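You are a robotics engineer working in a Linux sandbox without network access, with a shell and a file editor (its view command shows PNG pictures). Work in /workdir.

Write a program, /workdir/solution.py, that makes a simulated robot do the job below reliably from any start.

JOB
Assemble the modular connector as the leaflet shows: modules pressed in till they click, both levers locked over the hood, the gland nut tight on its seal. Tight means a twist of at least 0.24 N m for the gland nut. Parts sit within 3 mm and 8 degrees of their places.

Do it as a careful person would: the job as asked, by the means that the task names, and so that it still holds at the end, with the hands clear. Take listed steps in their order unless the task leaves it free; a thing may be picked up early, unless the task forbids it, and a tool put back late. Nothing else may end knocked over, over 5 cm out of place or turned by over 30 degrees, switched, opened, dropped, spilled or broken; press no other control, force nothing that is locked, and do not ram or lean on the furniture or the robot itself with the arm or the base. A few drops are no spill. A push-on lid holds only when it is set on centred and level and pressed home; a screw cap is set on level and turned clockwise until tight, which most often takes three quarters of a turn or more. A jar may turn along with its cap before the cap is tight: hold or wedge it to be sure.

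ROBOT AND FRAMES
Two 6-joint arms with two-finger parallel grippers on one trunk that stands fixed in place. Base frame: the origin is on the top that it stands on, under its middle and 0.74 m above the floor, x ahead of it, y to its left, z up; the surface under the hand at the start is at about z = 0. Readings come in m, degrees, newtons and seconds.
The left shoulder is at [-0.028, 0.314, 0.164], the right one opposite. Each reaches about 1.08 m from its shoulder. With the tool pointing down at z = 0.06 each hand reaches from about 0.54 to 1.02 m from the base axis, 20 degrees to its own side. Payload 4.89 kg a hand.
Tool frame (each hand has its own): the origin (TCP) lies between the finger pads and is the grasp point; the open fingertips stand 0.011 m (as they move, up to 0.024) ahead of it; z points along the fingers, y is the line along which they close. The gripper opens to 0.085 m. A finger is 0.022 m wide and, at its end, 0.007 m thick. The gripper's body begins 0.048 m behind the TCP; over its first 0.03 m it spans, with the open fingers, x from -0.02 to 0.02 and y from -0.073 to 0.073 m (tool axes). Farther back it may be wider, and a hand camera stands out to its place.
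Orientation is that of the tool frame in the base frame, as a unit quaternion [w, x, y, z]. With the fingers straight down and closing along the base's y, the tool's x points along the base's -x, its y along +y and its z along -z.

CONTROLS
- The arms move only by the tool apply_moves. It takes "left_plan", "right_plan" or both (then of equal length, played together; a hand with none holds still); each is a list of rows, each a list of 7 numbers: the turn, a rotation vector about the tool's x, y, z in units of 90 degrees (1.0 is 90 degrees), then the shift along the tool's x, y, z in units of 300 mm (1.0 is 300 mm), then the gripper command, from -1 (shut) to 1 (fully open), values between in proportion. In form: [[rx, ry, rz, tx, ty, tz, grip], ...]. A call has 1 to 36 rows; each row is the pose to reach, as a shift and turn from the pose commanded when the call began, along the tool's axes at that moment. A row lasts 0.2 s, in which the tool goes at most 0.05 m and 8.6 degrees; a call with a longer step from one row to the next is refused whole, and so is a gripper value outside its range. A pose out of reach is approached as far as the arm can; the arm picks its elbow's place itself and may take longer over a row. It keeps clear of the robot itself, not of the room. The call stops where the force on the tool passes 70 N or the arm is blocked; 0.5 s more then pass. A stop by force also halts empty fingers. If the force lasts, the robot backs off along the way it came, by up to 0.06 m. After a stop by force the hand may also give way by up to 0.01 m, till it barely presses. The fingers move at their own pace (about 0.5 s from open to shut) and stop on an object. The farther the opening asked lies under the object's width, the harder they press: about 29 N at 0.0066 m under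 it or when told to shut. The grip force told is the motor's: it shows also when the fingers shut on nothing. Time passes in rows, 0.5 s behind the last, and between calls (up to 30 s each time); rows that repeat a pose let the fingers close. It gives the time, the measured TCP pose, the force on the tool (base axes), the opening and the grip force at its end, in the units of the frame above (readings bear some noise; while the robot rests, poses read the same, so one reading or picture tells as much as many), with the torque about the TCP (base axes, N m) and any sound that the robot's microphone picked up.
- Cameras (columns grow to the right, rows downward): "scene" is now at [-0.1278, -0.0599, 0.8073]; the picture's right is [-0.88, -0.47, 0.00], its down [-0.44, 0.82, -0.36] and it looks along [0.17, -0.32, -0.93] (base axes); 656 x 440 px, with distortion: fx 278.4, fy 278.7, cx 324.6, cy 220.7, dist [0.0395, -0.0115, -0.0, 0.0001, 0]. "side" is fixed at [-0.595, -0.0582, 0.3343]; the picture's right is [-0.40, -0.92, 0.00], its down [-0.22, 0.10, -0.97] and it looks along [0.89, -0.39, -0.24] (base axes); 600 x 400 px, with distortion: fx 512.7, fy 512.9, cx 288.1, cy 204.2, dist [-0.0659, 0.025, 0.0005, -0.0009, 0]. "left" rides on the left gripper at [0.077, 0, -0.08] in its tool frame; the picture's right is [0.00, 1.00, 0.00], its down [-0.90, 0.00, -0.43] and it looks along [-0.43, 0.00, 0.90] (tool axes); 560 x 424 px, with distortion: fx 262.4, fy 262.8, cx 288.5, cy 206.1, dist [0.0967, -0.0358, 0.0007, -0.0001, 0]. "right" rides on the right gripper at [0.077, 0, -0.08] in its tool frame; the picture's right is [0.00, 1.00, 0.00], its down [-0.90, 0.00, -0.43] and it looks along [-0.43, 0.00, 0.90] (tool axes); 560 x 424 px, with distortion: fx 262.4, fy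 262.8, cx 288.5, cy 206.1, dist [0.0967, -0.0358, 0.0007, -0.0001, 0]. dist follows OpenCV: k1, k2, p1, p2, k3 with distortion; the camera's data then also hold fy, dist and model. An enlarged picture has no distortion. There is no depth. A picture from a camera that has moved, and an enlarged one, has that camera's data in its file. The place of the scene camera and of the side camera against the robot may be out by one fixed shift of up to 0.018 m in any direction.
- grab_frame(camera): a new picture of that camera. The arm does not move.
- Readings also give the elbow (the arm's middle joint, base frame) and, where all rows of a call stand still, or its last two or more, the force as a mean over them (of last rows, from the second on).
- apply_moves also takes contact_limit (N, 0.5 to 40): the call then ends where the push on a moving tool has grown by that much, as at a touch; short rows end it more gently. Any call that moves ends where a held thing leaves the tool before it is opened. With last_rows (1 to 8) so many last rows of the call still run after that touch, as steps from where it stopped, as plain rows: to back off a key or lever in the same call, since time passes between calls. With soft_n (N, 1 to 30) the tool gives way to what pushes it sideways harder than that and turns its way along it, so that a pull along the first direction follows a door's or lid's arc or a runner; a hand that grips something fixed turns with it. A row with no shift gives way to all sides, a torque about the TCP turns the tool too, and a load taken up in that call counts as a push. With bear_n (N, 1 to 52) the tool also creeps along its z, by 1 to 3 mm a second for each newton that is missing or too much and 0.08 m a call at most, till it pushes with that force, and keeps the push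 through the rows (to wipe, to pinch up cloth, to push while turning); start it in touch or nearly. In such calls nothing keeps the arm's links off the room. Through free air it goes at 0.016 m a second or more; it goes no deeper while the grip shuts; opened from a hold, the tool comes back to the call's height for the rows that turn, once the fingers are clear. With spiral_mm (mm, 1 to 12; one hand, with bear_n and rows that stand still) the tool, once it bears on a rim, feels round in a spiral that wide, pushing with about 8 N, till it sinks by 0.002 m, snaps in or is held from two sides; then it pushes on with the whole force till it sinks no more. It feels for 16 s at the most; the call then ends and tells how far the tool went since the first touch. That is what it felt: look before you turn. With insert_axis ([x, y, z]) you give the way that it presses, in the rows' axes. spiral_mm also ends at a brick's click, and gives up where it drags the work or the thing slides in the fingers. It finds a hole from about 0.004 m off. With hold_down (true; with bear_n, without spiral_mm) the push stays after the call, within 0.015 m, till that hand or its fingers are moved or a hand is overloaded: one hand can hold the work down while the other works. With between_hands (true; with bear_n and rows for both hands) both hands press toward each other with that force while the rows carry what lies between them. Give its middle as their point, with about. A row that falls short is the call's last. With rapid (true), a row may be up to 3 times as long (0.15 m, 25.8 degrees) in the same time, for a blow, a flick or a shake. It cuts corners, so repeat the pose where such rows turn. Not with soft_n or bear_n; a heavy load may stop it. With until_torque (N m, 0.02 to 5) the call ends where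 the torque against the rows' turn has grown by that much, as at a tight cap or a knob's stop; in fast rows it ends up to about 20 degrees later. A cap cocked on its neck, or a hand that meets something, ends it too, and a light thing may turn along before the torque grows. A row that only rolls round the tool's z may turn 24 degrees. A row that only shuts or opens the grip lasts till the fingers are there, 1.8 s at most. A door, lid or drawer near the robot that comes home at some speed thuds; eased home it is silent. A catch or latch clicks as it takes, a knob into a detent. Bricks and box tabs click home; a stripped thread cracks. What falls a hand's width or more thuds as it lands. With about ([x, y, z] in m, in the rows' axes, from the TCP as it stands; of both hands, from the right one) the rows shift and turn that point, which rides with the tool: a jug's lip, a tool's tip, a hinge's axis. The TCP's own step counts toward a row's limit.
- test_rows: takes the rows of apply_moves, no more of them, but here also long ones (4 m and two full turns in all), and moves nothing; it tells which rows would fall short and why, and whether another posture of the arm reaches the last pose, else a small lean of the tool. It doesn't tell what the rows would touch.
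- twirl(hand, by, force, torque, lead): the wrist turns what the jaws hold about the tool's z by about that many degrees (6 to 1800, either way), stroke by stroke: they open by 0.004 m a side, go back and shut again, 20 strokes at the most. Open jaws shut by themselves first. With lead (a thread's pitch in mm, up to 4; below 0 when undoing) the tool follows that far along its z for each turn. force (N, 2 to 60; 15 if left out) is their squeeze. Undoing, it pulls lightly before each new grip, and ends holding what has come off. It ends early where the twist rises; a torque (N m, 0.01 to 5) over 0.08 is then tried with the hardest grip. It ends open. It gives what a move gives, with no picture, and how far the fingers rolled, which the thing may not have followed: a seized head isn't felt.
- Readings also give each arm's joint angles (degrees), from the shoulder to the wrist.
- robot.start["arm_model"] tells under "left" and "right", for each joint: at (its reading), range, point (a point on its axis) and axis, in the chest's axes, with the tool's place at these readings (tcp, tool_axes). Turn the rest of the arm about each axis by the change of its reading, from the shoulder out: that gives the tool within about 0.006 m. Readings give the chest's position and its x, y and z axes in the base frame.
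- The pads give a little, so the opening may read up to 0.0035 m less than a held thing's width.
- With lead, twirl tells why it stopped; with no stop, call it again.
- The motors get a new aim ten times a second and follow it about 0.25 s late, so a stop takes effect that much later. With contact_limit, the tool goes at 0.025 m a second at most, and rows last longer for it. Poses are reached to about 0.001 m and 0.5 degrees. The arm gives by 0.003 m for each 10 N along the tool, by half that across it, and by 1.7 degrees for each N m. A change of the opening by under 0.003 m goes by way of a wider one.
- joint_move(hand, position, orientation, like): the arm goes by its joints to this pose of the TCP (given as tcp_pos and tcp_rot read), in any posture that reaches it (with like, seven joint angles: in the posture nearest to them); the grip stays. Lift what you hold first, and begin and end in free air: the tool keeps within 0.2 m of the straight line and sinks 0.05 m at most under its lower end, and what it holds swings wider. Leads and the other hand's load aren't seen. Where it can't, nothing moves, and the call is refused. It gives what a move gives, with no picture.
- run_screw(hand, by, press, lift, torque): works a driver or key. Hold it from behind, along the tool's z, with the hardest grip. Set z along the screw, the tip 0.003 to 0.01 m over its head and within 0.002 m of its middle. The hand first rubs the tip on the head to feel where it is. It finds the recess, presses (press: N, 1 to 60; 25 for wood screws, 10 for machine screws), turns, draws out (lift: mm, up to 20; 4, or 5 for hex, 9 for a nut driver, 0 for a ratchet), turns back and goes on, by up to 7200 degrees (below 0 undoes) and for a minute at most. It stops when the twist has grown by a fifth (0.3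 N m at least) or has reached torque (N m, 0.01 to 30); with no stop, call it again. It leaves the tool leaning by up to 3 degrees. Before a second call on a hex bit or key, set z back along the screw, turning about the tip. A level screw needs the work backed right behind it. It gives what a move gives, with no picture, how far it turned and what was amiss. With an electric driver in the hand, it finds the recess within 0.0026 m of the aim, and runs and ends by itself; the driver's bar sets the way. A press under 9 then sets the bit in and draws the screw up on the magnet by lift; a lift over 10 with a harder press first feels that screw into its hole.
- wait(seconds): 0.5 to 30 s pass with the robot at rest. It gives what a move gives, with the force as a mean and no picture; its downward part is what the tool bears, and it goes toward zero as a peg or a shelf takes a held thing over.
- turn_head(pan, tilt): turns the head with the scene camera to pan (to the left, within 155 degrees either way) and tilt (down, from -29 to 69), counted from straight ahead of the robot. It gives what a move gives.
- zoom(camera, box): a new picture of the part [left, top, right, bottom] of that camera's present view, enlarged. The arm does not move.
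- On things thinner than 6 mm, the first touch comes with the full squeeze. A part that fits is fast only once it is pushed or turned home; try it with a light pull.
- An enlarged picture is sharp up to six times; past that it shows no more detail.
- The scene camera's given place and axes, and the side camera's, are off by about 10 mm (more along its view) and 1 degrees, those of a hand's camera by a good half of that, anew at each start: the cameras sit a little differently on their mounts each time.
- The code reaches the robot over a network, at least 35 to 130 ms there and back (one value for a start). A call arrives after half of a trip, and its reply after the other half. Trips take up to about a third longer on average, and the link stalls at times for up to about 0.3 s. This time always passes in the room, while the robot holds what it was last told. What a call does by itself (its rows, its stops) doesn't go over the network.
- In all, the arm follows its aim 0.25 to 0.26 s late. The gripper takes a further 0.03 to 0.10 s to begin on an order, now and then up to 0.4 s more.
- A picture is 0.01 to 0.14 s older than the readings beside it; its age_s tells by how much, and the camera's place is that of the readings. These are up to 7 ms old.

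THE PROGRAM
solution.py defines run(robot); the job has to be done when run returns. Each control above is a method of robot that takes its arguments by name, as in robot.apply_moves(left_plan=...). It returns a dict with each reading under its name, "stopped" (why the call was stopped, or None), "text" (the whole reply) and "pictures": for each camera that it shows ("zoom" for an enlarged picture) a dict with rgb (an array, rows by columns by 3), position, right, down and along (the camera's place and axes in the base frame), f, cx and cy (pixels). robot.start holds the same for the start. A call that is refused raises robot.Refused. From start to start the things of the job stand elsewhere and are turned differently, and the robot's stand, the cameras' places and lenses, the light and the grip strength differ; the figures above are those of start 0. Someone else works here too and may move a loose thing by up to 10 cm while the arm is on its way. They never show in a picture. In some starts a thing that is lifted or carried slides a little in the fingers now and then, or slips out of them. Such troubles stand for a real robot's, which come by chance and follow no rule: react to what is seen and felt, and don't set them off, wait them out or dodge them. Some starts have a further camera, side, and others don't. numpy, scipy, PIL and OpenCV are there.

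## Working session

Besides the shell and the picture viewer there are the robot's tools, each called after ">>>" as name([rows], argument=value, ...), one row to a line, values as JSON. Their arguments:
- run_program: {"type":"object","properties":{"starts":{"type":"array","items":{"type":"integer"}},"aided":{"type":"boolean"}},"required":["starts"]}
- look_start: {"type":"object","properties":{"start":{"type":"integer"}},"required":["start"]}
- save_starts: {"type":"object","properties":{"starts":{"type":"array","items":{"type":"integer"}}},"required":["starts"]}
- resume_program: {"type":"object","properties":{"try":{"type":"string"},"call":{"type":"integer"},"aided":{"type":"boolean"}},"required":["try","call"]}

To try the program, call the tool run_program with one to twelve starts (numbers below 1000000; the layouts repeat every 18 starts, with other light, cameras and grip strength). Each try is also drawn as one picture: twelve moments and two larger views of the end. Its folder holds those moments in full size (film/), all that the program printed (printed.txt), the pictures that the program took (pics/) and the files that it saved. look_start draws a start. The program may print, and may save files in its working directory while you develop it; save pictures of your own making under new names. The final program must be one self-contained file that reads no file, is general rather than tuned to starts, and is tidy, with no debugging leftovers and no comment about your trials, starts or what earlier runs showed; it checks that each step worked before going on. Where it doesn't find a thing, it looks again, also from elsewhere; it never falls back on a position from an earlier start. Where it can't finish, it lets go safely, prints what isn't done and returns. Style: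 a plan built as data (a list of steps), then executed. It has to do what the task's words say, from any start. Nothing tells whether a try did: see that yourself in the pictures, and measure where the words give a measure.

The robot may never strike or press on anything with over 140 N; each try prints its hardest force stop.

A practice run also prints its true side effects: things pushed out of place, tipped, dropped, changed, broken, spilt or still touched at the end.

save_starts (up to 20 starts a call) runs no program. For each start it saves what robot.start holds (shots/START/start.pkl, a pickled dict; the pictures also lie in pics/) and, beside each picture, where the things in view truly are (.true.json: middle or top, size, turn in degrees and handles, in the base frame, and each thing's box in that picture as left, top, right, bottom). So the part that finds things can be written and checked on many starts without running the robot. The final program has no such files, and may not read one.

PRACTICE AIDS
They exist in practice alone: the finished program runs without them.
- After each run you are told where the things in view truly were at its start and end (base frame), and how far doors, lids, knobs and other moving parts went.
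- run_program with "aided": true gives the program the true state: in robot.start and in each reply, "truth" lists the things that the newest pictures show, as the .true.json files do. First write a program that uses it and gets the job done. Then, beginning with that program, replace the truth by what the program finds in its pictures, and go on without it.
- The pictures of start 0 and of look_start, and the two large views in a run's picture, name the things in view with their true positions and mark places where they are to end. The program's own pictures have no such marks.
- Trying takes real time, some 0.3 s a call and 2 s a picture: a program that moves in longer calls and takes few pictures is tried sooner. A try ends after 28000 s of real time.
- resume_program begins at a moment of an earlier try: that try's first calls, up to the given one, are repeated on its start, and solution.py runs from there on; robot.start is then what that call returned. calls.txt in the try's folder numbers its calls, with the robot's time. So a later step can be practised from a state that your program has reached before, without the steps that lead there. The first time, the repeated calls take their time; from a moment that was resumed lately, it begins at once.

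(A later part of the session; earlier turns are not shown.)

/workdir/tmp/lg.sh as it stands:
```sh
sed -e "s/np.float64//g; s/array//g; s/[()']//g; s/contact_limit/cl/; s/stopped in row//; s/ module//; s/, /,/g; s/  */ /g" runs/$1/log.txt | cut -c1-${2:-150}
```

>>> run_program(starts=[0,5,7,8,9,10,11,12,31,15], aided=true)

```text
start 0: the program ran to its end; ended at 3571 s after 1255 calls; force stops 0; side effects: none; picture: runs/023_start0/film.png
truly, at the start (base frame, m): connector housing middle [0.205, -0.29, 0.024], turned -45.0 degrees; connector hood middle [0.396, -0.389, 0.037], turned -142.0 degrees; gland seal middle [0.26, -0.583, 0.011], turned -137.0 degrees; grey power module middle [0.175, -0.149, 0.021], turned -45.0 degrees; orange signal module middle [0.159, -0.092, 0.021], turned 76.0 degrees; green data module middle [-0.02, -0.081, 0.021], turned -124.0 degrees; blue air module middle [0.028, -0.264, 0.024], turned -86.0 degrees; gland nut middle [0.301, -0.426, 0.011], turned -110.0 degrees; leaflet middle [0.426, -0.093, 0.133], turned -37.0 degrees; right locking lever middle [0.247, -0.332, 0.026], turned to 50.0 degrees (shut 0.0, open 50.0)
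truly, at the end (base frame, m): connector housing middle [0.205, -0.29, 0.024], turned -45.0 degrees; connector hood middle [0.206, -0.29, 0.077], turned -45.0 degrees; gland seal middle [0.206, -0.29, 0.112], turned -108.0 degrees; grey power module middle [0.186, -0.271, 0.045], turned 135.0 degrees; orange signal module middle [0.199, -0.284, 0.045], turned -45.0 degrees; green data module middle [0.212, -0.296, 0.045], turned -45.0 degrees; blue air module middle [0.224, -0.309, 0.045], turned 135.0 degrees; gland nut middle [0.095, -0.139, 0.015], turned 20.0 degrees
truly, parts that move: right locking lever turns from 0 (shut) to 50 (open) degrees: 50 at the start, -0 to 50 on the way, 0 at the end; left locking lever turns from 0 (shut) to 50 (open) degrees: 50 at the start, -0 to 50 on the way, 0 at the end
done: seal in the gland
grey slipped; orange slipped; hood did not go down into its place; seal slipped; nut slipped; nut could not be brought within reach; nut could not be brought within reach; setback: row 1 steps farther than a row can; nothing moved; nut could not be brought within reach; nut could not be brought within reach; nut could not be brought within reach; nut could not be brought within reach; nut could no

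start 5: the program ran to its end; ended at 1644 s after 571 calls; force stops 1, the hardest at 70 N; side effects: none; picture: runs/023_start5/film.png
truly, at the start (base frame, m): connector housing middle [0.215, 0.264, 0.024], turned -132.0 degrees; connector hood middle [0.117, 0.121, 0.037], turned 28.0 degrees; gland seal middle [0.211, 0.097, 0.011], turned -38.0 degrees; grey power module middle [0.537, 0.464, 0.021], turned 13.0 degrees; orange signal module middle [0.362, 0.594, 0.007], turned 0.0 degrees; green data module middle [0.339, 0.33, 0.021], turned -142.0 degrees; blue air module middle [0.485, 0.582, 0.021], turned 26.0 degrees; gland nut middle [0.039, 0.282, 0.011], turned -79.0 degrees; leaflet middle [0.473, 0.158, 0.133], turned -130.0 degrees; module board middle [0.313, 0.476, 0.009], turned -145.0 degrees; left locking lever middle [0.255, 0.308, 0.026], turned to 50.0 degrees (shut 0.0, open 50.0); right locking lever middle [0.176, 0.219, 0.026], turned to 50.0 degrees (shut 0.0, open 50.0)
truly, at the end (base frame, m): connector housing middle [0.215, 0.264, 0.024], turned -132.0 degrees; connector hood middle [0.216, 0.264, 0.077], turned 48.0 degrees; gland seal middle [0.215, 0.264, 0.111], turned 119.0 degrees; grey power module middle [0.233, 0.284, 0.045], turned 48.0 degrees; orange signal module middle [0.221, 0.271, 0.045], turned -132.0 degrees; green data module middle [0.209, 0.257, 0.045], turned -132.0 degrees; blue air module middle [0.197, 0.244, 0.045], turned 48.0 degrees; gland nut middle [0.216, 0.264, 0.114], turned -40.0 degrees
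truly, parts that move: left locking lever turns from 0 (shut) to 50 (open) degrees: 50 at the start, -0 to 50 on the way, 0 at the end; right locking lever turns from 0 (shut) to 50 (open) degrees: 50 at the start, -0 to 50 on the way, 0 at the end
done: hands clear
orange slipped; orange slipped; left arm was held up: the fingers did not close squarely on the orange; right arm was held up: stopped in row 1 (right hand): the force on the tool passed its limit at 70 N (the readings are from after the stop); the commanded pose is now the measured one; orange slipped; green slipped; seal slipped; nut slipped; real 1499 cpu 247;

start 7: the program ran to its end; ended at 806 s after 207 calls; force stops 0; side effects: none; picture: runs/023_start7/film.png
truly, at the start (base frame, m): connector housing middle [0.2, -0.313, 0.024], turned -34.0 degrees; connector hood middle [0.22, -0.542, 0.037], turned 132.0 degrees; gland seal middle [0.214, -0.147, 0.011], turned -131.0 degrees; grey power module middle [-0.155, -0.239, 0.021], turned 106.0 degrees; orange signal module middle [0.231, -0.188, 0.021], turned 93.0 degrees; green data module middle [0.15, -0.111, 0.021], turned -35.0 degrees; blue air module middle [0.045, -0.263, 0.021], turned 17.0 degrees; gland nut middle [0.357, -0.357, 0.011], turned 33.0 degrees; leaflet middle [0.428, -0.17, 0.133], turned -42.0 degrees
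truly, at the end (base frame, m): connector housing middle [0.2, -0.313, 0.024], turned -34.0 degrees; connector hood middle [0.521, -0.846, 0.037], turned 129.0 degrees; gland seal middle [0.214, -0.147, 0.011], turned -131.0 degrees; grey power module middle [0.21, 0.016, 0.021], turned 100.0 degrees; orange signal module middle [0.254, 0.088, 0.021], turned 80.0 degrees; green data module middle [0.15, -0.111, 0.021], turned -35.0 degrees; blue air module middle [0.045, -0.263, 0.021], turned 17.0 degrees; gland nut middle [0.357, -0.357, 0.011], turned 33.0 degrees; leaflet middle [0.429, -0.169, 0.133], turned -42.0 degrees; right locking lever middle [0.249, -0.346, 0.026], turned to 50.0 degrees (shut 0.0, open 50.0); left locking lever middle [0.15, -0.279, 0.026], turned to 50.0 degrees (shut 0.0, open 50.0)
truly, parts that move: right locking lever turns from 0 (shut) to 50 (open) degrees: 50 at the start, 50 to 50 on the way, 50 at the end; left locking lever turns from 0 (shut) to 50 (open) degrees: 50 at the start, 50 to 50 on the way, 50 at the end
done: blue module upright and within reach
grey slipped; orange slipped; hood slipped; setback: not found: hood; Traceback (most recent call last):; RuntimeError: dev cap on looks: ['hood']; real 758 cpu 160;

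start 8: the program ran to its end; ended at 805 s after 342 calls; force stops 0; side effects: none; picture: runs/023_start8/film.png
truly, at the start (base frame, m): connector housing middle [0.183, 0.045, 0.024], turned 99.0 degrees; connector hood middle [0.034, 0.1, 0.037], turned -18.0 degrees; gland seal middle [0.105, 0.183, 0.011], turned 37.0 degrees; grey power module middle [0.353, -0.053, 0.021], turned -133.0 degrees; orange signal module middle [0.366, -0.164, 0.021], turned 56.0 degrees; green data module middle [0.252, -0.287, 0.021], turned 89.0 degrees; blue air module middle [0.336, 0.003, 0.021], turned 167.0 degrees; gland nut middle [0.38, 0.243, 0.011], turned -173.0 degrees
truly, at the end (base frame, m): connector housing middle [0.183, 0.045, 0.024], turned 99.0 degrees; connector hood middle [0.183, 0.045, 0.077], turned -82.0 degrees; gland seal middle [0.183, 0.045, 0.111], turned -7.0 degrees; grey power module middle [0.187, 0.018, 0.045], turned 99.0 degrees; orange signal module middle [0.184, 0.036, 0.045], turned 99.0 degrees; green data module middle [0.182, 0.054, 0.045], turned 99.0 degrees; blue air module middle [0.179, 0.072, 0.045], turned 98.0 degrees; gland nut middle [0.183, 0.045, 0.114], turned -108.0 degrees
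truly, parts that move: right locking lever turns from 0 (shut) to 50 (open) degrees: 50 at the start, -0 to 50 on the way, 0 at the end; left locking lever turns from 0 (shut) to 50 (open) degrees: 50 at the start, -0 to 50 on the way, 0 at the end
done: hands clear
hood is no longer in its place; blue slipped; hood slipped; real 749 cpu 78;

start 9: the program ran to its end; ended at 574 s after 139 calls; force stops 0; side effects: none; picture: runs/023_start9/film.png
truly, at the start (base frame, m): connector housing middle [0.231, -0.313, 0.024], turned -36.0 degrees; connector hood middle [0.389, -0.468, 0.037], turned 25.0 degrees; gland seal middle [0.301, -0.428, 0.011], turned -150.0 degrees; grey power module middle [-0.045, -0.281, 0.021], turned 36.0 degrees; orange signal module middle [0.114, -0.111, 0.021], turned 1.0 degrees; green data module middle [-0.053, -0.355, 0.007], turned -51.0 degrees; blue air module middle [0.116, 0.007, 0.021], turned -31.0 degrees; gland nut middle [0.157, -0.523, 0.011], turned -15.0 degrees; leaflet middle [0.355, -0.117, 0.133], turned -43.0 degrees
truly, at the end (base frame, m): connector housing middle [0.231, -0.313, 0.024], turned -36.0 degrees; connector hood middle [0.389, -0.468, 0.037], turned 25.0 degrees; gland seal middle [0.301, -0.428, 0.011], turned -150.0 degrees; grey power module middle [-0.045, -0.281, 0.021], turned 36.0 degrees; orange signal module middle [0.119, 0.121, 0.021], turned -80.0 degrees; green data module middle [0.231, -0.545, 0.007], turned 73.0 degrees; blue air module middle [0.116, 0.007, 0.021], turned -31.0 degrees; gland nut middle [0.157, -0.523, 0.011], turned -15.0 degrees; leaflet middle [0.355, -0.117, 0.133], turned -43.0 degrees; left locking lever middle [0.183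, -0.278, 0.026], turned to 50.0 degrees (shut 0.0, open 50.0); right locking lever middle [0.279, -0.348, 0.026], turned to 50.0 degrees (shut 0.0, open 50.0); module board middle [0.035, -0.148, 0.009], turned -45.0 degrees
truly, parts that move: right locking lever turns from 0 (shut) to 50 (open) degrees: 50 at the start, 50 to 50 on the way, 50 at the end; left locking lever turns from 0 (shut) to 50 (open) degrees: 50 at the start, 50 to 50 on the way, 50 at the end
done: orange module upright and within reach
green slipped; green is not where it was; Traceback (most recent call last):; RuntimeError: dev cap on looks: ['nut']; real 717 cpu 188;

start 10: the program ran to its end; ended at 1182 s after 431 calls; force stops 0; side effects: none; picture: runs/023_start10/film.png
truly, at the start (base frame, m): connector housing middle [0.199, 0.314, 0.024], turned -129.0 degrees; connector hood middle [0.228, 0.168, 0.037], turned -150.0 degrees; gland seal middle [0.202, 0.022, 0.011], turned -53.0 degrees; grey power module middle [0.26, 0.475, 0.021], turned -147.0 degrees; orange signal module middle [0.471, 0.468, 0.021], turned 12.0 degrees; green data module middle [0.565, 0.464, 0.021], turned 118.0 degrees; blue air module middle [0.388, 0.232, 0.021], turned 13.0 degrees; gland nut middle [-0.035, 0.249, 0.011], turned 173.0 degrees; leaflet middle [0.4, 0.03, 0.133], turned -136.0 degrees; module board middle [0.346, 0.46, 0.009], turned -135.0 degrees
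truly, at the end (base frame, m): connector housing middle [0.199, 0.314, 0.024], turned -129.0 degrees; connector hood middle [0.199, 0.314, 0.077], turned -130.0 degrees; gland seal middle [0.199, 0.314, 0.111], turned -82.0 degrees; grey power module middle [0.216, 0.335, 0.045], turned 51.0 degrees; orange signal module middle [0.205, 0.321, 0.045], turned 51.0 degrees; green data module middle [0.194, 0.307, 0.045], turned -130.0 degrees; blue air module middle [0.182, 0.293, 0.045], turned 51.0 degrees; gland nut middle [0.199, 0.314, 0.114], turned 178.0 degrees
truly, parts that move: left locking lever turns from 0 (shut) to 50 (open) degrees: 50 at the start, -0 to 50 on the way, 0 at the end; right locking lever turns from 0 (shut) to 50 (open) degrees: 50 at the start, -0 to 50 on the way, 0 at the end
done: hands clear
grey slipped; green slipped; seal slipped; nut slipped; real 1054 cpu 115;

start 11: the program ran to its end; ended at 1719 s after 550 calls; force stops 0; side effects: none; picture: runs/023_start11/film.png
truly, at the start (base frame, m): connector housing middle [0.205, 0.29, 0.024], turned -135.0 degrees; connector hood middle [0.123, 0.089, 0.037], turned -134.0 degrees; gland seal middle [0.354, 0.309, 0.011], turned 5.0 degrees; grey power module middle [0.345, 0.61, 0.021], turned -92.0 degrees; orange signal module middle [0.437, 0.421, 0.007], turned -47.0 degrees; green data module middle [0.069, 0.297, 0.007], turned -115.0 degrees; blue air module middle [0.231, 0.446, 0.021], turned 3.0 degrees; gland nut middle [0.247, 0.196, 0.011], turned 136.0 degrees; leaflet middle [0.42, 0.038, 0.133], turned -144.0 degrees; module board middle [0.361, 0.445, 0.009], turned -142.0 degrees
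truly, at the end (base frame, m): connector housing middle [0.205, 0.29, 0.024], turned -135.0 degrees; connector hood middle [0.205, 0.29, 0.077], turned -136.0 degrees; gland seal middle [0.205, 0.291, 0.111], turned -27.0 degrees; grey power module middle [0.224, 0.309, 0.045], turned 45.0 degrees; orange signal module middle [0.211, 0.296, 0.045], turned 45.0 degrees; green data module middle [0.199, 0.284, 0.045], turned 45.0 degrees; blue air module middle [0.186, 0.271, 0.045], turned -135.0 degrees; gland nut middle [0.205, 0.29, 0.114], turned 17.0 degrees
truly, parts that move: left locking lever turns from 0 (shut) to 50 (open) degrees: 50 at the start, -0 to 50 on the way, 0 at the end; right locking lever turns from 0 (shut) to 50 (open) degrees: 50 at the start, -0 to 50 on the way, 0 at the end
done: hands clear
grey slipped; grey is no longer in its place; orange slipped; green slipped; left arm was held up: it fell short; left arm was held up: it fell short; left arm was held up: it fell short; left arm was held up: it fell short; right arm was held up: it fell short; seal slipped; nut slipped; real 1504 cpu 274;

start 12: the program ran to its end; ended at 935 s after 348 calls; force stops 0; side effects: none; picture: runs/023_start12/film.png
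truly, at the start (base frame, m): connector housing middle [0.159, 0.055, 0.024], turned 93.0 degrees; connector hood middle [0.024, 0.23, 0.037], turned -82.0 degrees; gland seal middle [0.283, 0.169, 0.011], turned -109.0 degrees; grey power module middle [0.07, -0.092, 0.021], turned 45.0 degrees; orange signal module middle [0.267, -0.165, 0.007], turned -166.0 degrees; green data module middle [0.366, -0.025, 0.021], turned -33.0 degrees; blue air module middle [0.179, -0.131, 0.029], turned 116.0 degrees; gland nut middle [0.27, -0.009, 0.011], turned 17.0 degrees
truly, at the end (base frame, m): connector housing middle [0.159, 0.055, 0.024], turned 93.0 degrees; connector hood middle [0.159, 0.055, 0.077], turned 92.0 degrees; gland seal middle [0.159, 0.054, 0.111], turned 71.0 degrees; grey power module middle [0.16, 0.028, 0.045], turned -87.0 degrees; orange signal module middle [0.159, 0.046, 0.045], turned -87.0 degrees; green data module middle [0.158, 0.064, 0.045], turned -87.0 degrees; blue air module middle [0.158, 0.082, 0.045], turned -86.0 degrees; gland nut middle [0.159, 0.055, 0.114], turned 5.0 degrees
truly, parts that move: right locking lever turns from 0 (shut) to 50 (open) degrees: 50 at the start, -0 to 50 on the way, 0 at the end; left locking lever turns from 0 (shut) to 50 (open) degrees: 50 at the start, -0 to 50 on the way, 0 at the end
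done: hands clear
orange slipped; blue slipped; seal slipped; nut slipped; real 888 cpu 124;

start 31: the program ran to its end; ended at 1114 s after 406 calls; force stops 0; side effects: none; picture: runs/023_start31/film.png
truly, at the start (base frame, m): connector housing middle [0.215, 0.271, 0.024], turned -147.0 degrees; connector hood middle [-0.001, 0.264, 0.037], turned -40.0 degrees; gland seal middle [0.185, 0.087, 0.011], turned 125.0 degrees; grey power module middle [0.36, 0.312, 0.021], turned 33.0 degrees; orange signal module middle [0.442, 0.422, 0.007], turned 69.0 degrees; green data module middle [0.316, 0.496, 0.021], turned -88.0 degrees; blue air module middle [0.346, 0.589, 0.021], turned 27.0 degrees; gland nut middle [0.082, 0.116, 0.011], turned -108.0 degrees; leaflet middle [0.389, 0.069, 0.133], turned -135.0 degrees; module board middle [0.38, 0.453, 0.009], turned -135.0 degrees; left locking lever middle [0.265, 0.303, 0.026], turned to 50.0 degrees (shut 0.0, open 50.0); right locking lever middle [0.166, 0.238, 0.026], turned to 50.0 degrees (shut 0.0, open 50.0)
truly, at the end (base frame, m): connector housing middle [0.216, 0.271, 0.024], turned -147.0 degrees; connector hood middle [0.216, 0.271, 0.077], turned 33.0 degrees; gland seal middle [0.215, 0.271, 0.111], turned 36.0 degrees; grey power module middle [0.238, 0.286, 0.045], turned -147.0 degrees; orange signal module middle [0.223, 0.276, 0.045], turned -147.0 degrees; green data module middle [0.208, 0.266, 0.045], turned 33.0 degrees; blue air module middle [0.193, 0.256, 0.045], turned 33.0 degrees; gland nut middle [0.216, 0.271, 0.114], turned 65.0 degrees
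truly, parts that move: left locking lever turns from 0 (shut) to 50 (open) degrees: 50 at the start, -0 to 50 on the way, 0 at the end; right locking lever turns from 0 (shut) to 50 (open) degrees: 50 at the start, -0 to 50 on the way, 0 at the end
done: hands clear
orange slipped; seal slipped; hood slipped; nut slipped; real 961 cpu 98;

start 15: the program ran to its end; ended at 1471 s after 477 calls; force stops 0; side effects: none; picture: runs/023_start15/film.png
truly, at the start (base frame, m): connector housing middle [0.114, 0.188, 0.024], turned 94.0 degrees; connector hood middle [0.249, 0.31, 0.037], turned -7.0 degrees; gland seal middle [0.237, 0.219, 0.011], turned 78.0 degrees; grey power module middle [0.253, 0.145, 0.021], turned -83.0 degrees; orange signal module middle [0.19, -0.154, 0.021], turned -179.0 degrees; green data module middle [-0.014, 0.117, 0.021], turned 122.0 degrees; blue air module middle [0.283, 0.086, 0.007], turned -11.0 degrees; gland nut middle [-0.057, 0.214, 0.011], turned 55.0 degrees; module board middle [0.258, -0.025, 0.009], turned 85.0 degrees; left locking lever middle [0.119, 0.129, 0.026], turned to 50.0 degrees (shut 0.0, open 50.0); right locking lever middle [0.11, 0.248, 0.026], turned to 50.0 degrees (shut 0.0, open 50.0)
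truly, at the end (base frame, m): connector housing middle [0.114, 0.188, 0.024], turned 94.0 degrees; connector hood middle [0.208, 0.254, 0.024], turned -95.0 degrees; gland seal middle [0.236, 0.216, 0.011], turned 109.0 degrees; grey power module middle [0.116, 0.162, 0.045], turned -85.0 degrees; orange signal module middle [0.115, 0.18, 0.045], turned 94.0 degrees; green data module middle [0.114, 0.197, 0.045], turned 94.0 degrees; blue air module middle [0.112, 0.215, 0.045], turned 94.0 degrees; gland nut middle [-0.057, 0.214, 0.011], turned 55.0 degrees
truly, parts that move: left locking lever turns from 0 (shut) to 50 (open) degrees: 50 at the start, 50 to 50 on the way, 50 at the end; right locking lever turns from 0 (shut) to 50 (open) degrees: 50 at the start, 50 to 50 on the way, 50 at the end
done: blue module clicked into its slot
blue slipped; blue slipped; grey slipped; hood slipped; hood slipped; setback: there is no way to move the hood; setback: there is no way to move the hood; setback: there is no way to move the hood; setback: there is no way to move the hood; right arm was held up: the fingers met something on the way to the hood; setback: there is no way to move the hood; right arm was held up: the fingers met som
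```

```bash
cd /workdir && bash tmp/lg.sh 023_start0 160 | sed -n '/done: blue clicked/,/done: hood/p' | head -16; bash tmp/lg.sh 023_start0 160 | sed -n '/done: seal in/,$p' | head -36;  bash tmp/lg.sh 023_start0 160 | grep -B4 'row 1 steps'
```

```text
done: blue clicked into its slot
 inspect 288 hood [0.86] err [-0.9 -0.4 0.1] z 37 tilt 0.0/0 yaw 37.9/-142
 pick 288 hood left tilt 0 room 0.028 w 0.043 open 0.067
 confirm 290 hood [-0.2 0.3] 0.82 err [-1.1 -0.1 0.1] z 37 tilt 0.0/0 yaw 38.3/-142
 # 292 l {cl: 6} [0.3953,-0.3895,0.0449] F [-0.8,-0.4,-0.4] M [0.01,0.03,0.0] w 0.067 0.1 
 load 296 hood True [-0.8 -0.5 2.4] lean -0.0 err [0.3 -1.2 -0.9] z 127 tilt 0.3/0 yaw -45.2/-45
 confirm 297 housing [-0.2 -0.6] 1.00 err [0.2 -0.1 3.0] z 27 tilt 0.0/0 yaw -44.8/-45
 # 299 l {cl: 5} [0.2064,-0.2881,0.1143] F [0.5,0.4,-1.8] M [0.02,-0.01,0.01] w 0.043 28.8 
 DROP hood [0.2047,-0.2897,0.1144] 0.0396
 # 303 l {bear_n: 5} [0.2044,-0.2898,0.1146] F [1.9,3.0,6.8] M [-0.11,-0.22,-0.04] w 0.0396 29.1 
 # 304 l {bear_n: 8,spiral_mm: 3} [0.204,-0.2893,0.1144] F [0.2,-0.7,0.5] M [0.01,0.01,-0.01] w 0.0391 29.0 3 left hand: it sank and bea 
setback: the hood did not go down into its place
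 load 308 hood True [-0.7 -0.1 28.9] lean 0.0 err [1.1 -1.4 -0.7] z 95 tilt 0.1/0 yaw -20.1/-20
 # 310 l {cl: 3} [0.1645,0.0912,0.0749] F [1.5,-1.0,-2.3] M [0.01,-0.02,0.0] w 0.0391 28.7 9 left hand: the force on th 
 inspect 322 hood [0.9] err [-0.1 -0.0 0.1] z 37 tilt 0.0/0 yaw 159.5/-20
 pick 322 hood left tilt 0 room 0.038 w 0.043 open 0.067
done: seal in the gland
 inspect 393 nut [0.94] err [-0.6 0.1 0.3] z 11 tilt 0.0/0 yaw 8.3/-110
 pick 393 nut left tilt 0 room 0.033 w 0.03 open 0.054
 confirm 395 nut [0.3 -0.5] 0.84 err [-0.4 -0.3 0.3] z 11 tilt 0.0/0 yaw 9.8/-110
 # 397 l {cl: 6} [0.3011,-0.4275,0.0274] F [-0.1,0.1,-0.3] M [0.0,-0.01,0.03] w 0.0542 0.0 
 DROP nut [0.2087,-0.2961,0.1827] 0.0
setback: the nut slipped out of the fingers
 LOST nut in housing frame [152.3 50.6 15.0] tilt 90
 inspect 422 nut [0.94,0.88] err [0.2 0.6 -0.0] z 15 tilt 90.0/90 yaw -151.1/21
 pick 422 nut left tilt 0 room 0.014 w 0.034 open 0.058
 confirm 424 nut [-0.6 -0.1] 0.81 err [-0.5 0.7 -0.0] z 15 tilt 90.0/90 yaw -152.7/21
 # 426 l {cl: 6} [0.3524,-0.3579,0.0294] F [-0.8,0.6,0.6] M [0.03,-0.04,0.01] w 0.058 0.1 
 load 430 nut True [0.3 -0.6 -0.2] lean 0.0 err [0.3 0.3 0.2] z 100 tilt 89.8/90 yaw 163.4/140
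 # 432 l {cl: 3} [0.0964,-0.1378,0.0292] F [0.4,0.1,1.0] M [-0.04,-0.03,-0.03] w 0.0348 28.4 12 left hand: the force on t 
 inspect 440 nut [0.94,0.91] err [0.5 0.1 0.8] z 16 tilt 91.0/90 yaw 111.4/20
 pick 440 nut left tilt 1 room 0.022 w 0.034 open 0.058
 confirm 442 nut [0.1 0.1] 0.81 err [0.5 0.5 0.8] z 16 tilt 91.0/90 yaw 110.0/20
 # 444 l {cl: 6} [0.0951,-0.1374,0.0298] F [0.1,-0.8,0.3] M [0.04,-0.01,0.02] w 0.0584 0.2 
 load 448 nut True [0.8 -0.6 0.7] lean -0.0 err [-0.7 0.9 -0.0] z 99 tilt 90.0/89 yaw -159.9/-170
 # 450 l {cl: 3} [0.0972,-0.1383,0.0299] F [-0.2,-0.3,0.9] M [-0.04,-0.02,-0.02] w 0.0349 29.0 12 left hand: the force on t 
 inspect 458 nut [0.94,0.93] err [0.0 -0.0 0.8] z 16 tilt 90.7/90 yaw 110.8/20
 pick 458 nut left tilt 1 room 0.025 w 0.034 open 0.058
 confirm 460 nut [-0.4 0.2] 0.84 err [-0.5 0.4 0.8] z 16 tilt 90.7/90 yaw 109.7/20
 # 462 l {cl: 6} [0.0982,-0.137,0.0306] F [-0.5,0.1,0.7] M [0.05,0.02,-0.02] w 0.0581 0.0 
 load 466 nut True [-0.7 -0.6 1.4] lean 0.0 err [-0.5 0.5 -0.0] z 98 tilt 90.0/89 yaw -160.2/-143
 # 468 l {cl: 3} [0.0985,-0.1384,0.0306] F [0.1,0.2,0.2] M [-0.01,0.0,-0.01] w 0.0353 28.7 12 left hand: the force on t 
 inspect 476 nut [0.94,0.88] err [-0.2 -0.0 -0.0] z 15 tilt 90.0/90 yaw -158.0/20
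 pick 476 nut left tilt 0 room 0.026 w 0.034 open 0.058
 confirm 478 nut [-0.4 0.2] 0.82 err [-0.8 0.5 -0.0] z 15 tilt 90.0/90 yaw -159.9/20
 # 480 l {cl: 6} [0.0981,-0.1384,0.0301] F [-0.5,-0.4,0.0] M [0.01,0.02,0.01] w 0.058 0.2 
 load 484 nut True [-0.5 -0.6 0.9] lean -0.0 err [-0.3 0.3 0.1] z 99 tilt 90.2/90 yaw 73.5/80
 # 486 l {cl: 3} [0.0973,-0.1383,0.0301] F [0.0,0.4,0.1] M [0.03,0.01,-0.01] w 0.0351 28.7 11 left hand: the force on t 
 inspect 494 nut [0.93,0.94] err [0.2 0.3 0.7] z 16 tilt 90.6/90 yaw -69.0/20
 pick 494 nut left tilt 1 room 0.024 w 0.034 open 0.058
 confirm 496 nut [-0.2 0.5] 0.81 err [-0.1 1.0 0.7] z 16 tilt 90.6/90 yaw -70.0/20
 # 498 l {cl: 6} [0.0951,-0.138,0.0283] F [0.3,-0.5,-0.4] M [0.02,0.02,0.0] w 0.0582 0.0 
 # 601 l {cl: 6} [0.0988,-0.1388,0.0295] F [0.7,0.2,1.0] M [-0.01,-0.01,0.0] w 0.0584 0.1 
 load 605 nut True [0.2 -0.6 0.2] lean 0.0 err [0.4 1.0 0.5] z 99 tilt 89.9/90 yaw -170.1/32
 # 607 l {cl: 3} [0.0983,-0.138,0.0297] F [0.4,0.3,0.1] M [-0.02,-0.04,0.02] w 0.0355 28.7 12 left hand: the force on t 
setback: the nut could not be brought within reach
setback: row 1 steps farther than a row can; nothing moved
```

```bash
cd /workdir && bash tmp/lg.sh 023_start5 170 | grep -B22 -A5 'passed its limit at'; echo; bash tmp/lg.sh 023_start11 170 | grep -B4 'fell short' | head -40
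```

```text
 # 101 l {cl: 6} [0.361,0.2524,0.0286] F [-0.3,-0.3,-0.4] M [-0.02,0.02,-0.01] w 0.0539 0.0 
 # 103 l {} [0.3607,0.252,0.0768] F [0.7,-0.3,0.1] M [-0.01,0.02,-0.06] w 0.0001 19.9 9 left hand: the held thing 
setback: the orange slipped out of the fingers
 LOST orange in housing frame [-82.7 109.8 7.0] tilt 90
 inspect 120 green [0.82,0.99,0.95] err [0.1 -0.5 -0.0] z 13 tilt 72.5/74 yaw 44.9/-132
 inspect 125 orange [0.9,0.93] err [-0.0 -0.2 0.3] z 7 tilt 90.0/90 yaw -21.6/159
 pick 128 orange left tilt 0 room 0.028 w 0.03 open 0.054
 confirm 131 orange [-0.6 -0.3] 0.80 err [-0.4 -0.1 0.3] z 7 tilt 90.0/90 yaw -20.5/159
 # 133 l {cl: 6} [0.3605,0.252,0.0274] F [0.7,0.2,0.3] M [0.01,0.0,-0.03] w 0.054 0.2 
setback: the left arm was held up: the fingers did not close squarely on the orange
 inspect 152 green [0.94,0.98,0.93] err [-0.0 -0.3 0.4] z 13 tilt 72.1/74 yaw 43.9/-132
 inspect 157 orange [0.97,0.94] err [0.1 -0.4 0.3] z 7 tilt 90.0/90 yaw -17.0/162
 pick 157 orange right tilt 20 room 0.025 w 0.03 open 0.054
 confirm 159 orange [-1.1 -1.0] 0.83 err [-0.8 -0.9 0.3] z 7 tilt 90.0/90 yaw -15.5/162
 # 161 r {cl: 6} [0.3184,0.2045,0.0261] F [0.0,0.7,0.4] M [0.0,0.02,-0.01] w 0.0543 0.1 
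 load 165 orange True [-0.4 0.3 0.0] lean 0.0 err [0.1 -0.1 -0.5] z 90 tilt 90.3/90 yaw -46.8/-8
 # 167 r {cl: 3} [0.1616,-0.0474,0.0263] F [-0.4,0.1,0.0] M [0.02,-0.02,0.02] w 0.0299 26.2 12 right hand: the force on 
 inspect 174 orange [0.96,0.95] err [0.1 0.0 0.3] z 7 tilt 90.0/90 yaw -60.5/120
 pick 174 orange right tilt 30 room 0.015 w 0.03 open 0.054
 confirm 177 orange [0.1 0.5] 0.83 err [-0.0 0.4 0.3] z 7 tilt 90.0/90 yaw -61.1/120
 # 179 r {cl: 6} [0.1697,-0.0619,0.0251] F [-0.5,0.1,1.2] M [0.04,-0.02,0.01] w 0.0541 0.2 
 # 180 r {} [0.1699,-0.0624,0.0254] F [0.5,0.0,0.4] M [0.03,0.01,0.05] w 0.0347 0.0 1 right hand: the force on t 
setback: the right arm was held up: 1 right hand: the force on the tool passed its limit at 70 N the readings are from after the stop; the commanded pose is now the measu
 inspect 198 green [0.91,0.97,0.93] err [0.3 -0.4 0.2] z 13 tilt 71.5/74 yaw 45.5/-132
 inspect 203 orange [0.95,0.93] err [0.0 -0.2 0.3] z 7 tilt 90.0/90 yaw -62.0/119
 pick 203 orange right tilt 40 room 0.01 w 0.03 open 0.054
 confirm 205 orange [-0.8 0.1] 0.84 err [-0.4 0.2 0.3] z 7 tilt 90.0/90 yaw -60.8/119
 # 207 r {cl: 6} [0.1726,-0.0668,0.0245] F [-0.8,-0.8,1.0] M [0.0,0.02,0.0] w 0.054 0.0 

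 # 161 l {} [0.0577,0.2506,0.1508] F [0.3,-0.4,-0.6] M [0.01,-0.01,0.01] w 0.0349 0.0 thud
 DROP green [0.0577,0.2507,0.1508] 0.0001
setback: the green slipped out of the fingers
 LOST green in housing frame [111.7 -133.6 15.0] tilt 90
setback: the left arm was held up: it fell short
setback: the left arm was held up: it fell short
 inspect 199 green [0.99,0.99] err [-0.4 -0.1 0.0] z 15 tilt 90.0/90 yaw -47.3/132
 pick 199 green left tilt 40 room 0.014 w 0.0146 open 0.039
 confirm 201 green [-0.1 0.5] 0.96 err [-0.5 0.2 0.0] z 15 tilt 90.0/90 yaw -46.9/132
 # 203 l {cl: 6} [0.0161,0.2923,0.0527] F [0.0,0.3,0.2] M [-0.01,0.01,0.0] w 0.0393 0.1 
setback: the left arm was held up: it fell short
setback: the left arm was held up: it fell short
--
 inspect 220 green [0.97,0.94] err [0.2 -0.1 0.0] z 15 tilt 90.0/90 yaw -47.4/132
 pick 220 green right tilt 30 room 0.013 w 0.0146 open 0.039
 confirm 222 green [-0.6 0.1] 1.00 err [-0.3 -0.0 0.0] z 15 tilt 90.0/90 yaw -47.2/132
 # 224 r {cl: 6} [0.0178,0.2934,0.0558] F [0.1,0.0,-0.1] M [-0.02,0.03,0.02] w 0.039 0.0 
setback: the right arm was held up: it fell short
```

```bash
cd /workdir && sed -n '130,137p' runs/023_start5/calls.txt | cut -c1-220; echo; sed -n '162,228p' runs/023_start11/calls.txt | cut -c1-150 | grep -v zoom; ls runs/023_start11/*.png | sed -n '28,50p' | xargs -n1 basename | tr '\n' ' '
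```

```text
130 457.8 s apply_moves
131 457.9 s zoom
132 459.5 s apply_moves
133 463.2 s apply_moves
134 464.6 s apply_moves
135 466.1 s apply_moves
136 469.1 s apply_moves
137 471.3 s apply_moves

162 581.7 s apply_moves
163 583.9 s apply_moves
164 591.9 s apply_moves
165 594.0 s apply_moves
166 595.1 s turn_head
171 619.0 s apply_moves
172 623.8 s apply_moves
174 629.2 s apply_moves
175 631.3 s apply_moves
176 639.9 s apply_moves
177 643.2 s apply_moves
178 644.3 s turn_head
183 667.5 s apply_moves
184 672.5 s apply_moves
186 677.7 s apply_moves
187 679.3 s apply_moves
188 687.1 s apply_moves
189 690.1 s apply_moves
190 691.1 s turn_head
195 715.7 s apply_moves
196 720.7 s apply_moves
198 727.0 s apply_moves
200 732.9 s apply_moves
202 734.5 s apply_moves
203 736.8 s apply_moves
204 737.6 s apply_moves
205 740.0 s apply_moves
206 742.2 s apply_moves
207 750.7 s apply_moves
208 754.5 s apply_moves
209 755.5 s turn_head
214 785.0 s apply_moves
215 793.1 s apply_moves
217 796.9 s apply_moves
219 803.9 s apply_moves
221 815.3 s apply_moves
223 816.9 s apply_moves
224 819.1 s apply_moves
225 821.5 s apply_moves
226 823.7 s apply_moves
227 832.1 s apply_moves
228 840.1 s apply_moves
102_inspect_orange.png 107_pick_orange.png 121_scene.png 124_inspect_nut.png 126_inspect_orange.png 128_inspect_orange.png 132_pick_orange.png 138_check_l_orange.png 139_set_dow_orange.png 146_inspect_orange.png 148_inspect_green.png 150_inspect_green.png 156_pick_green.png 170_scene.png 173_inspect_green.png 182_scene.png 185_inspect_green.png 194_scene.png 197_inspect_green.png 199_inspect_green.png 201_pick_green.png 213_scene.png 216_inspect_nut.png 
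```

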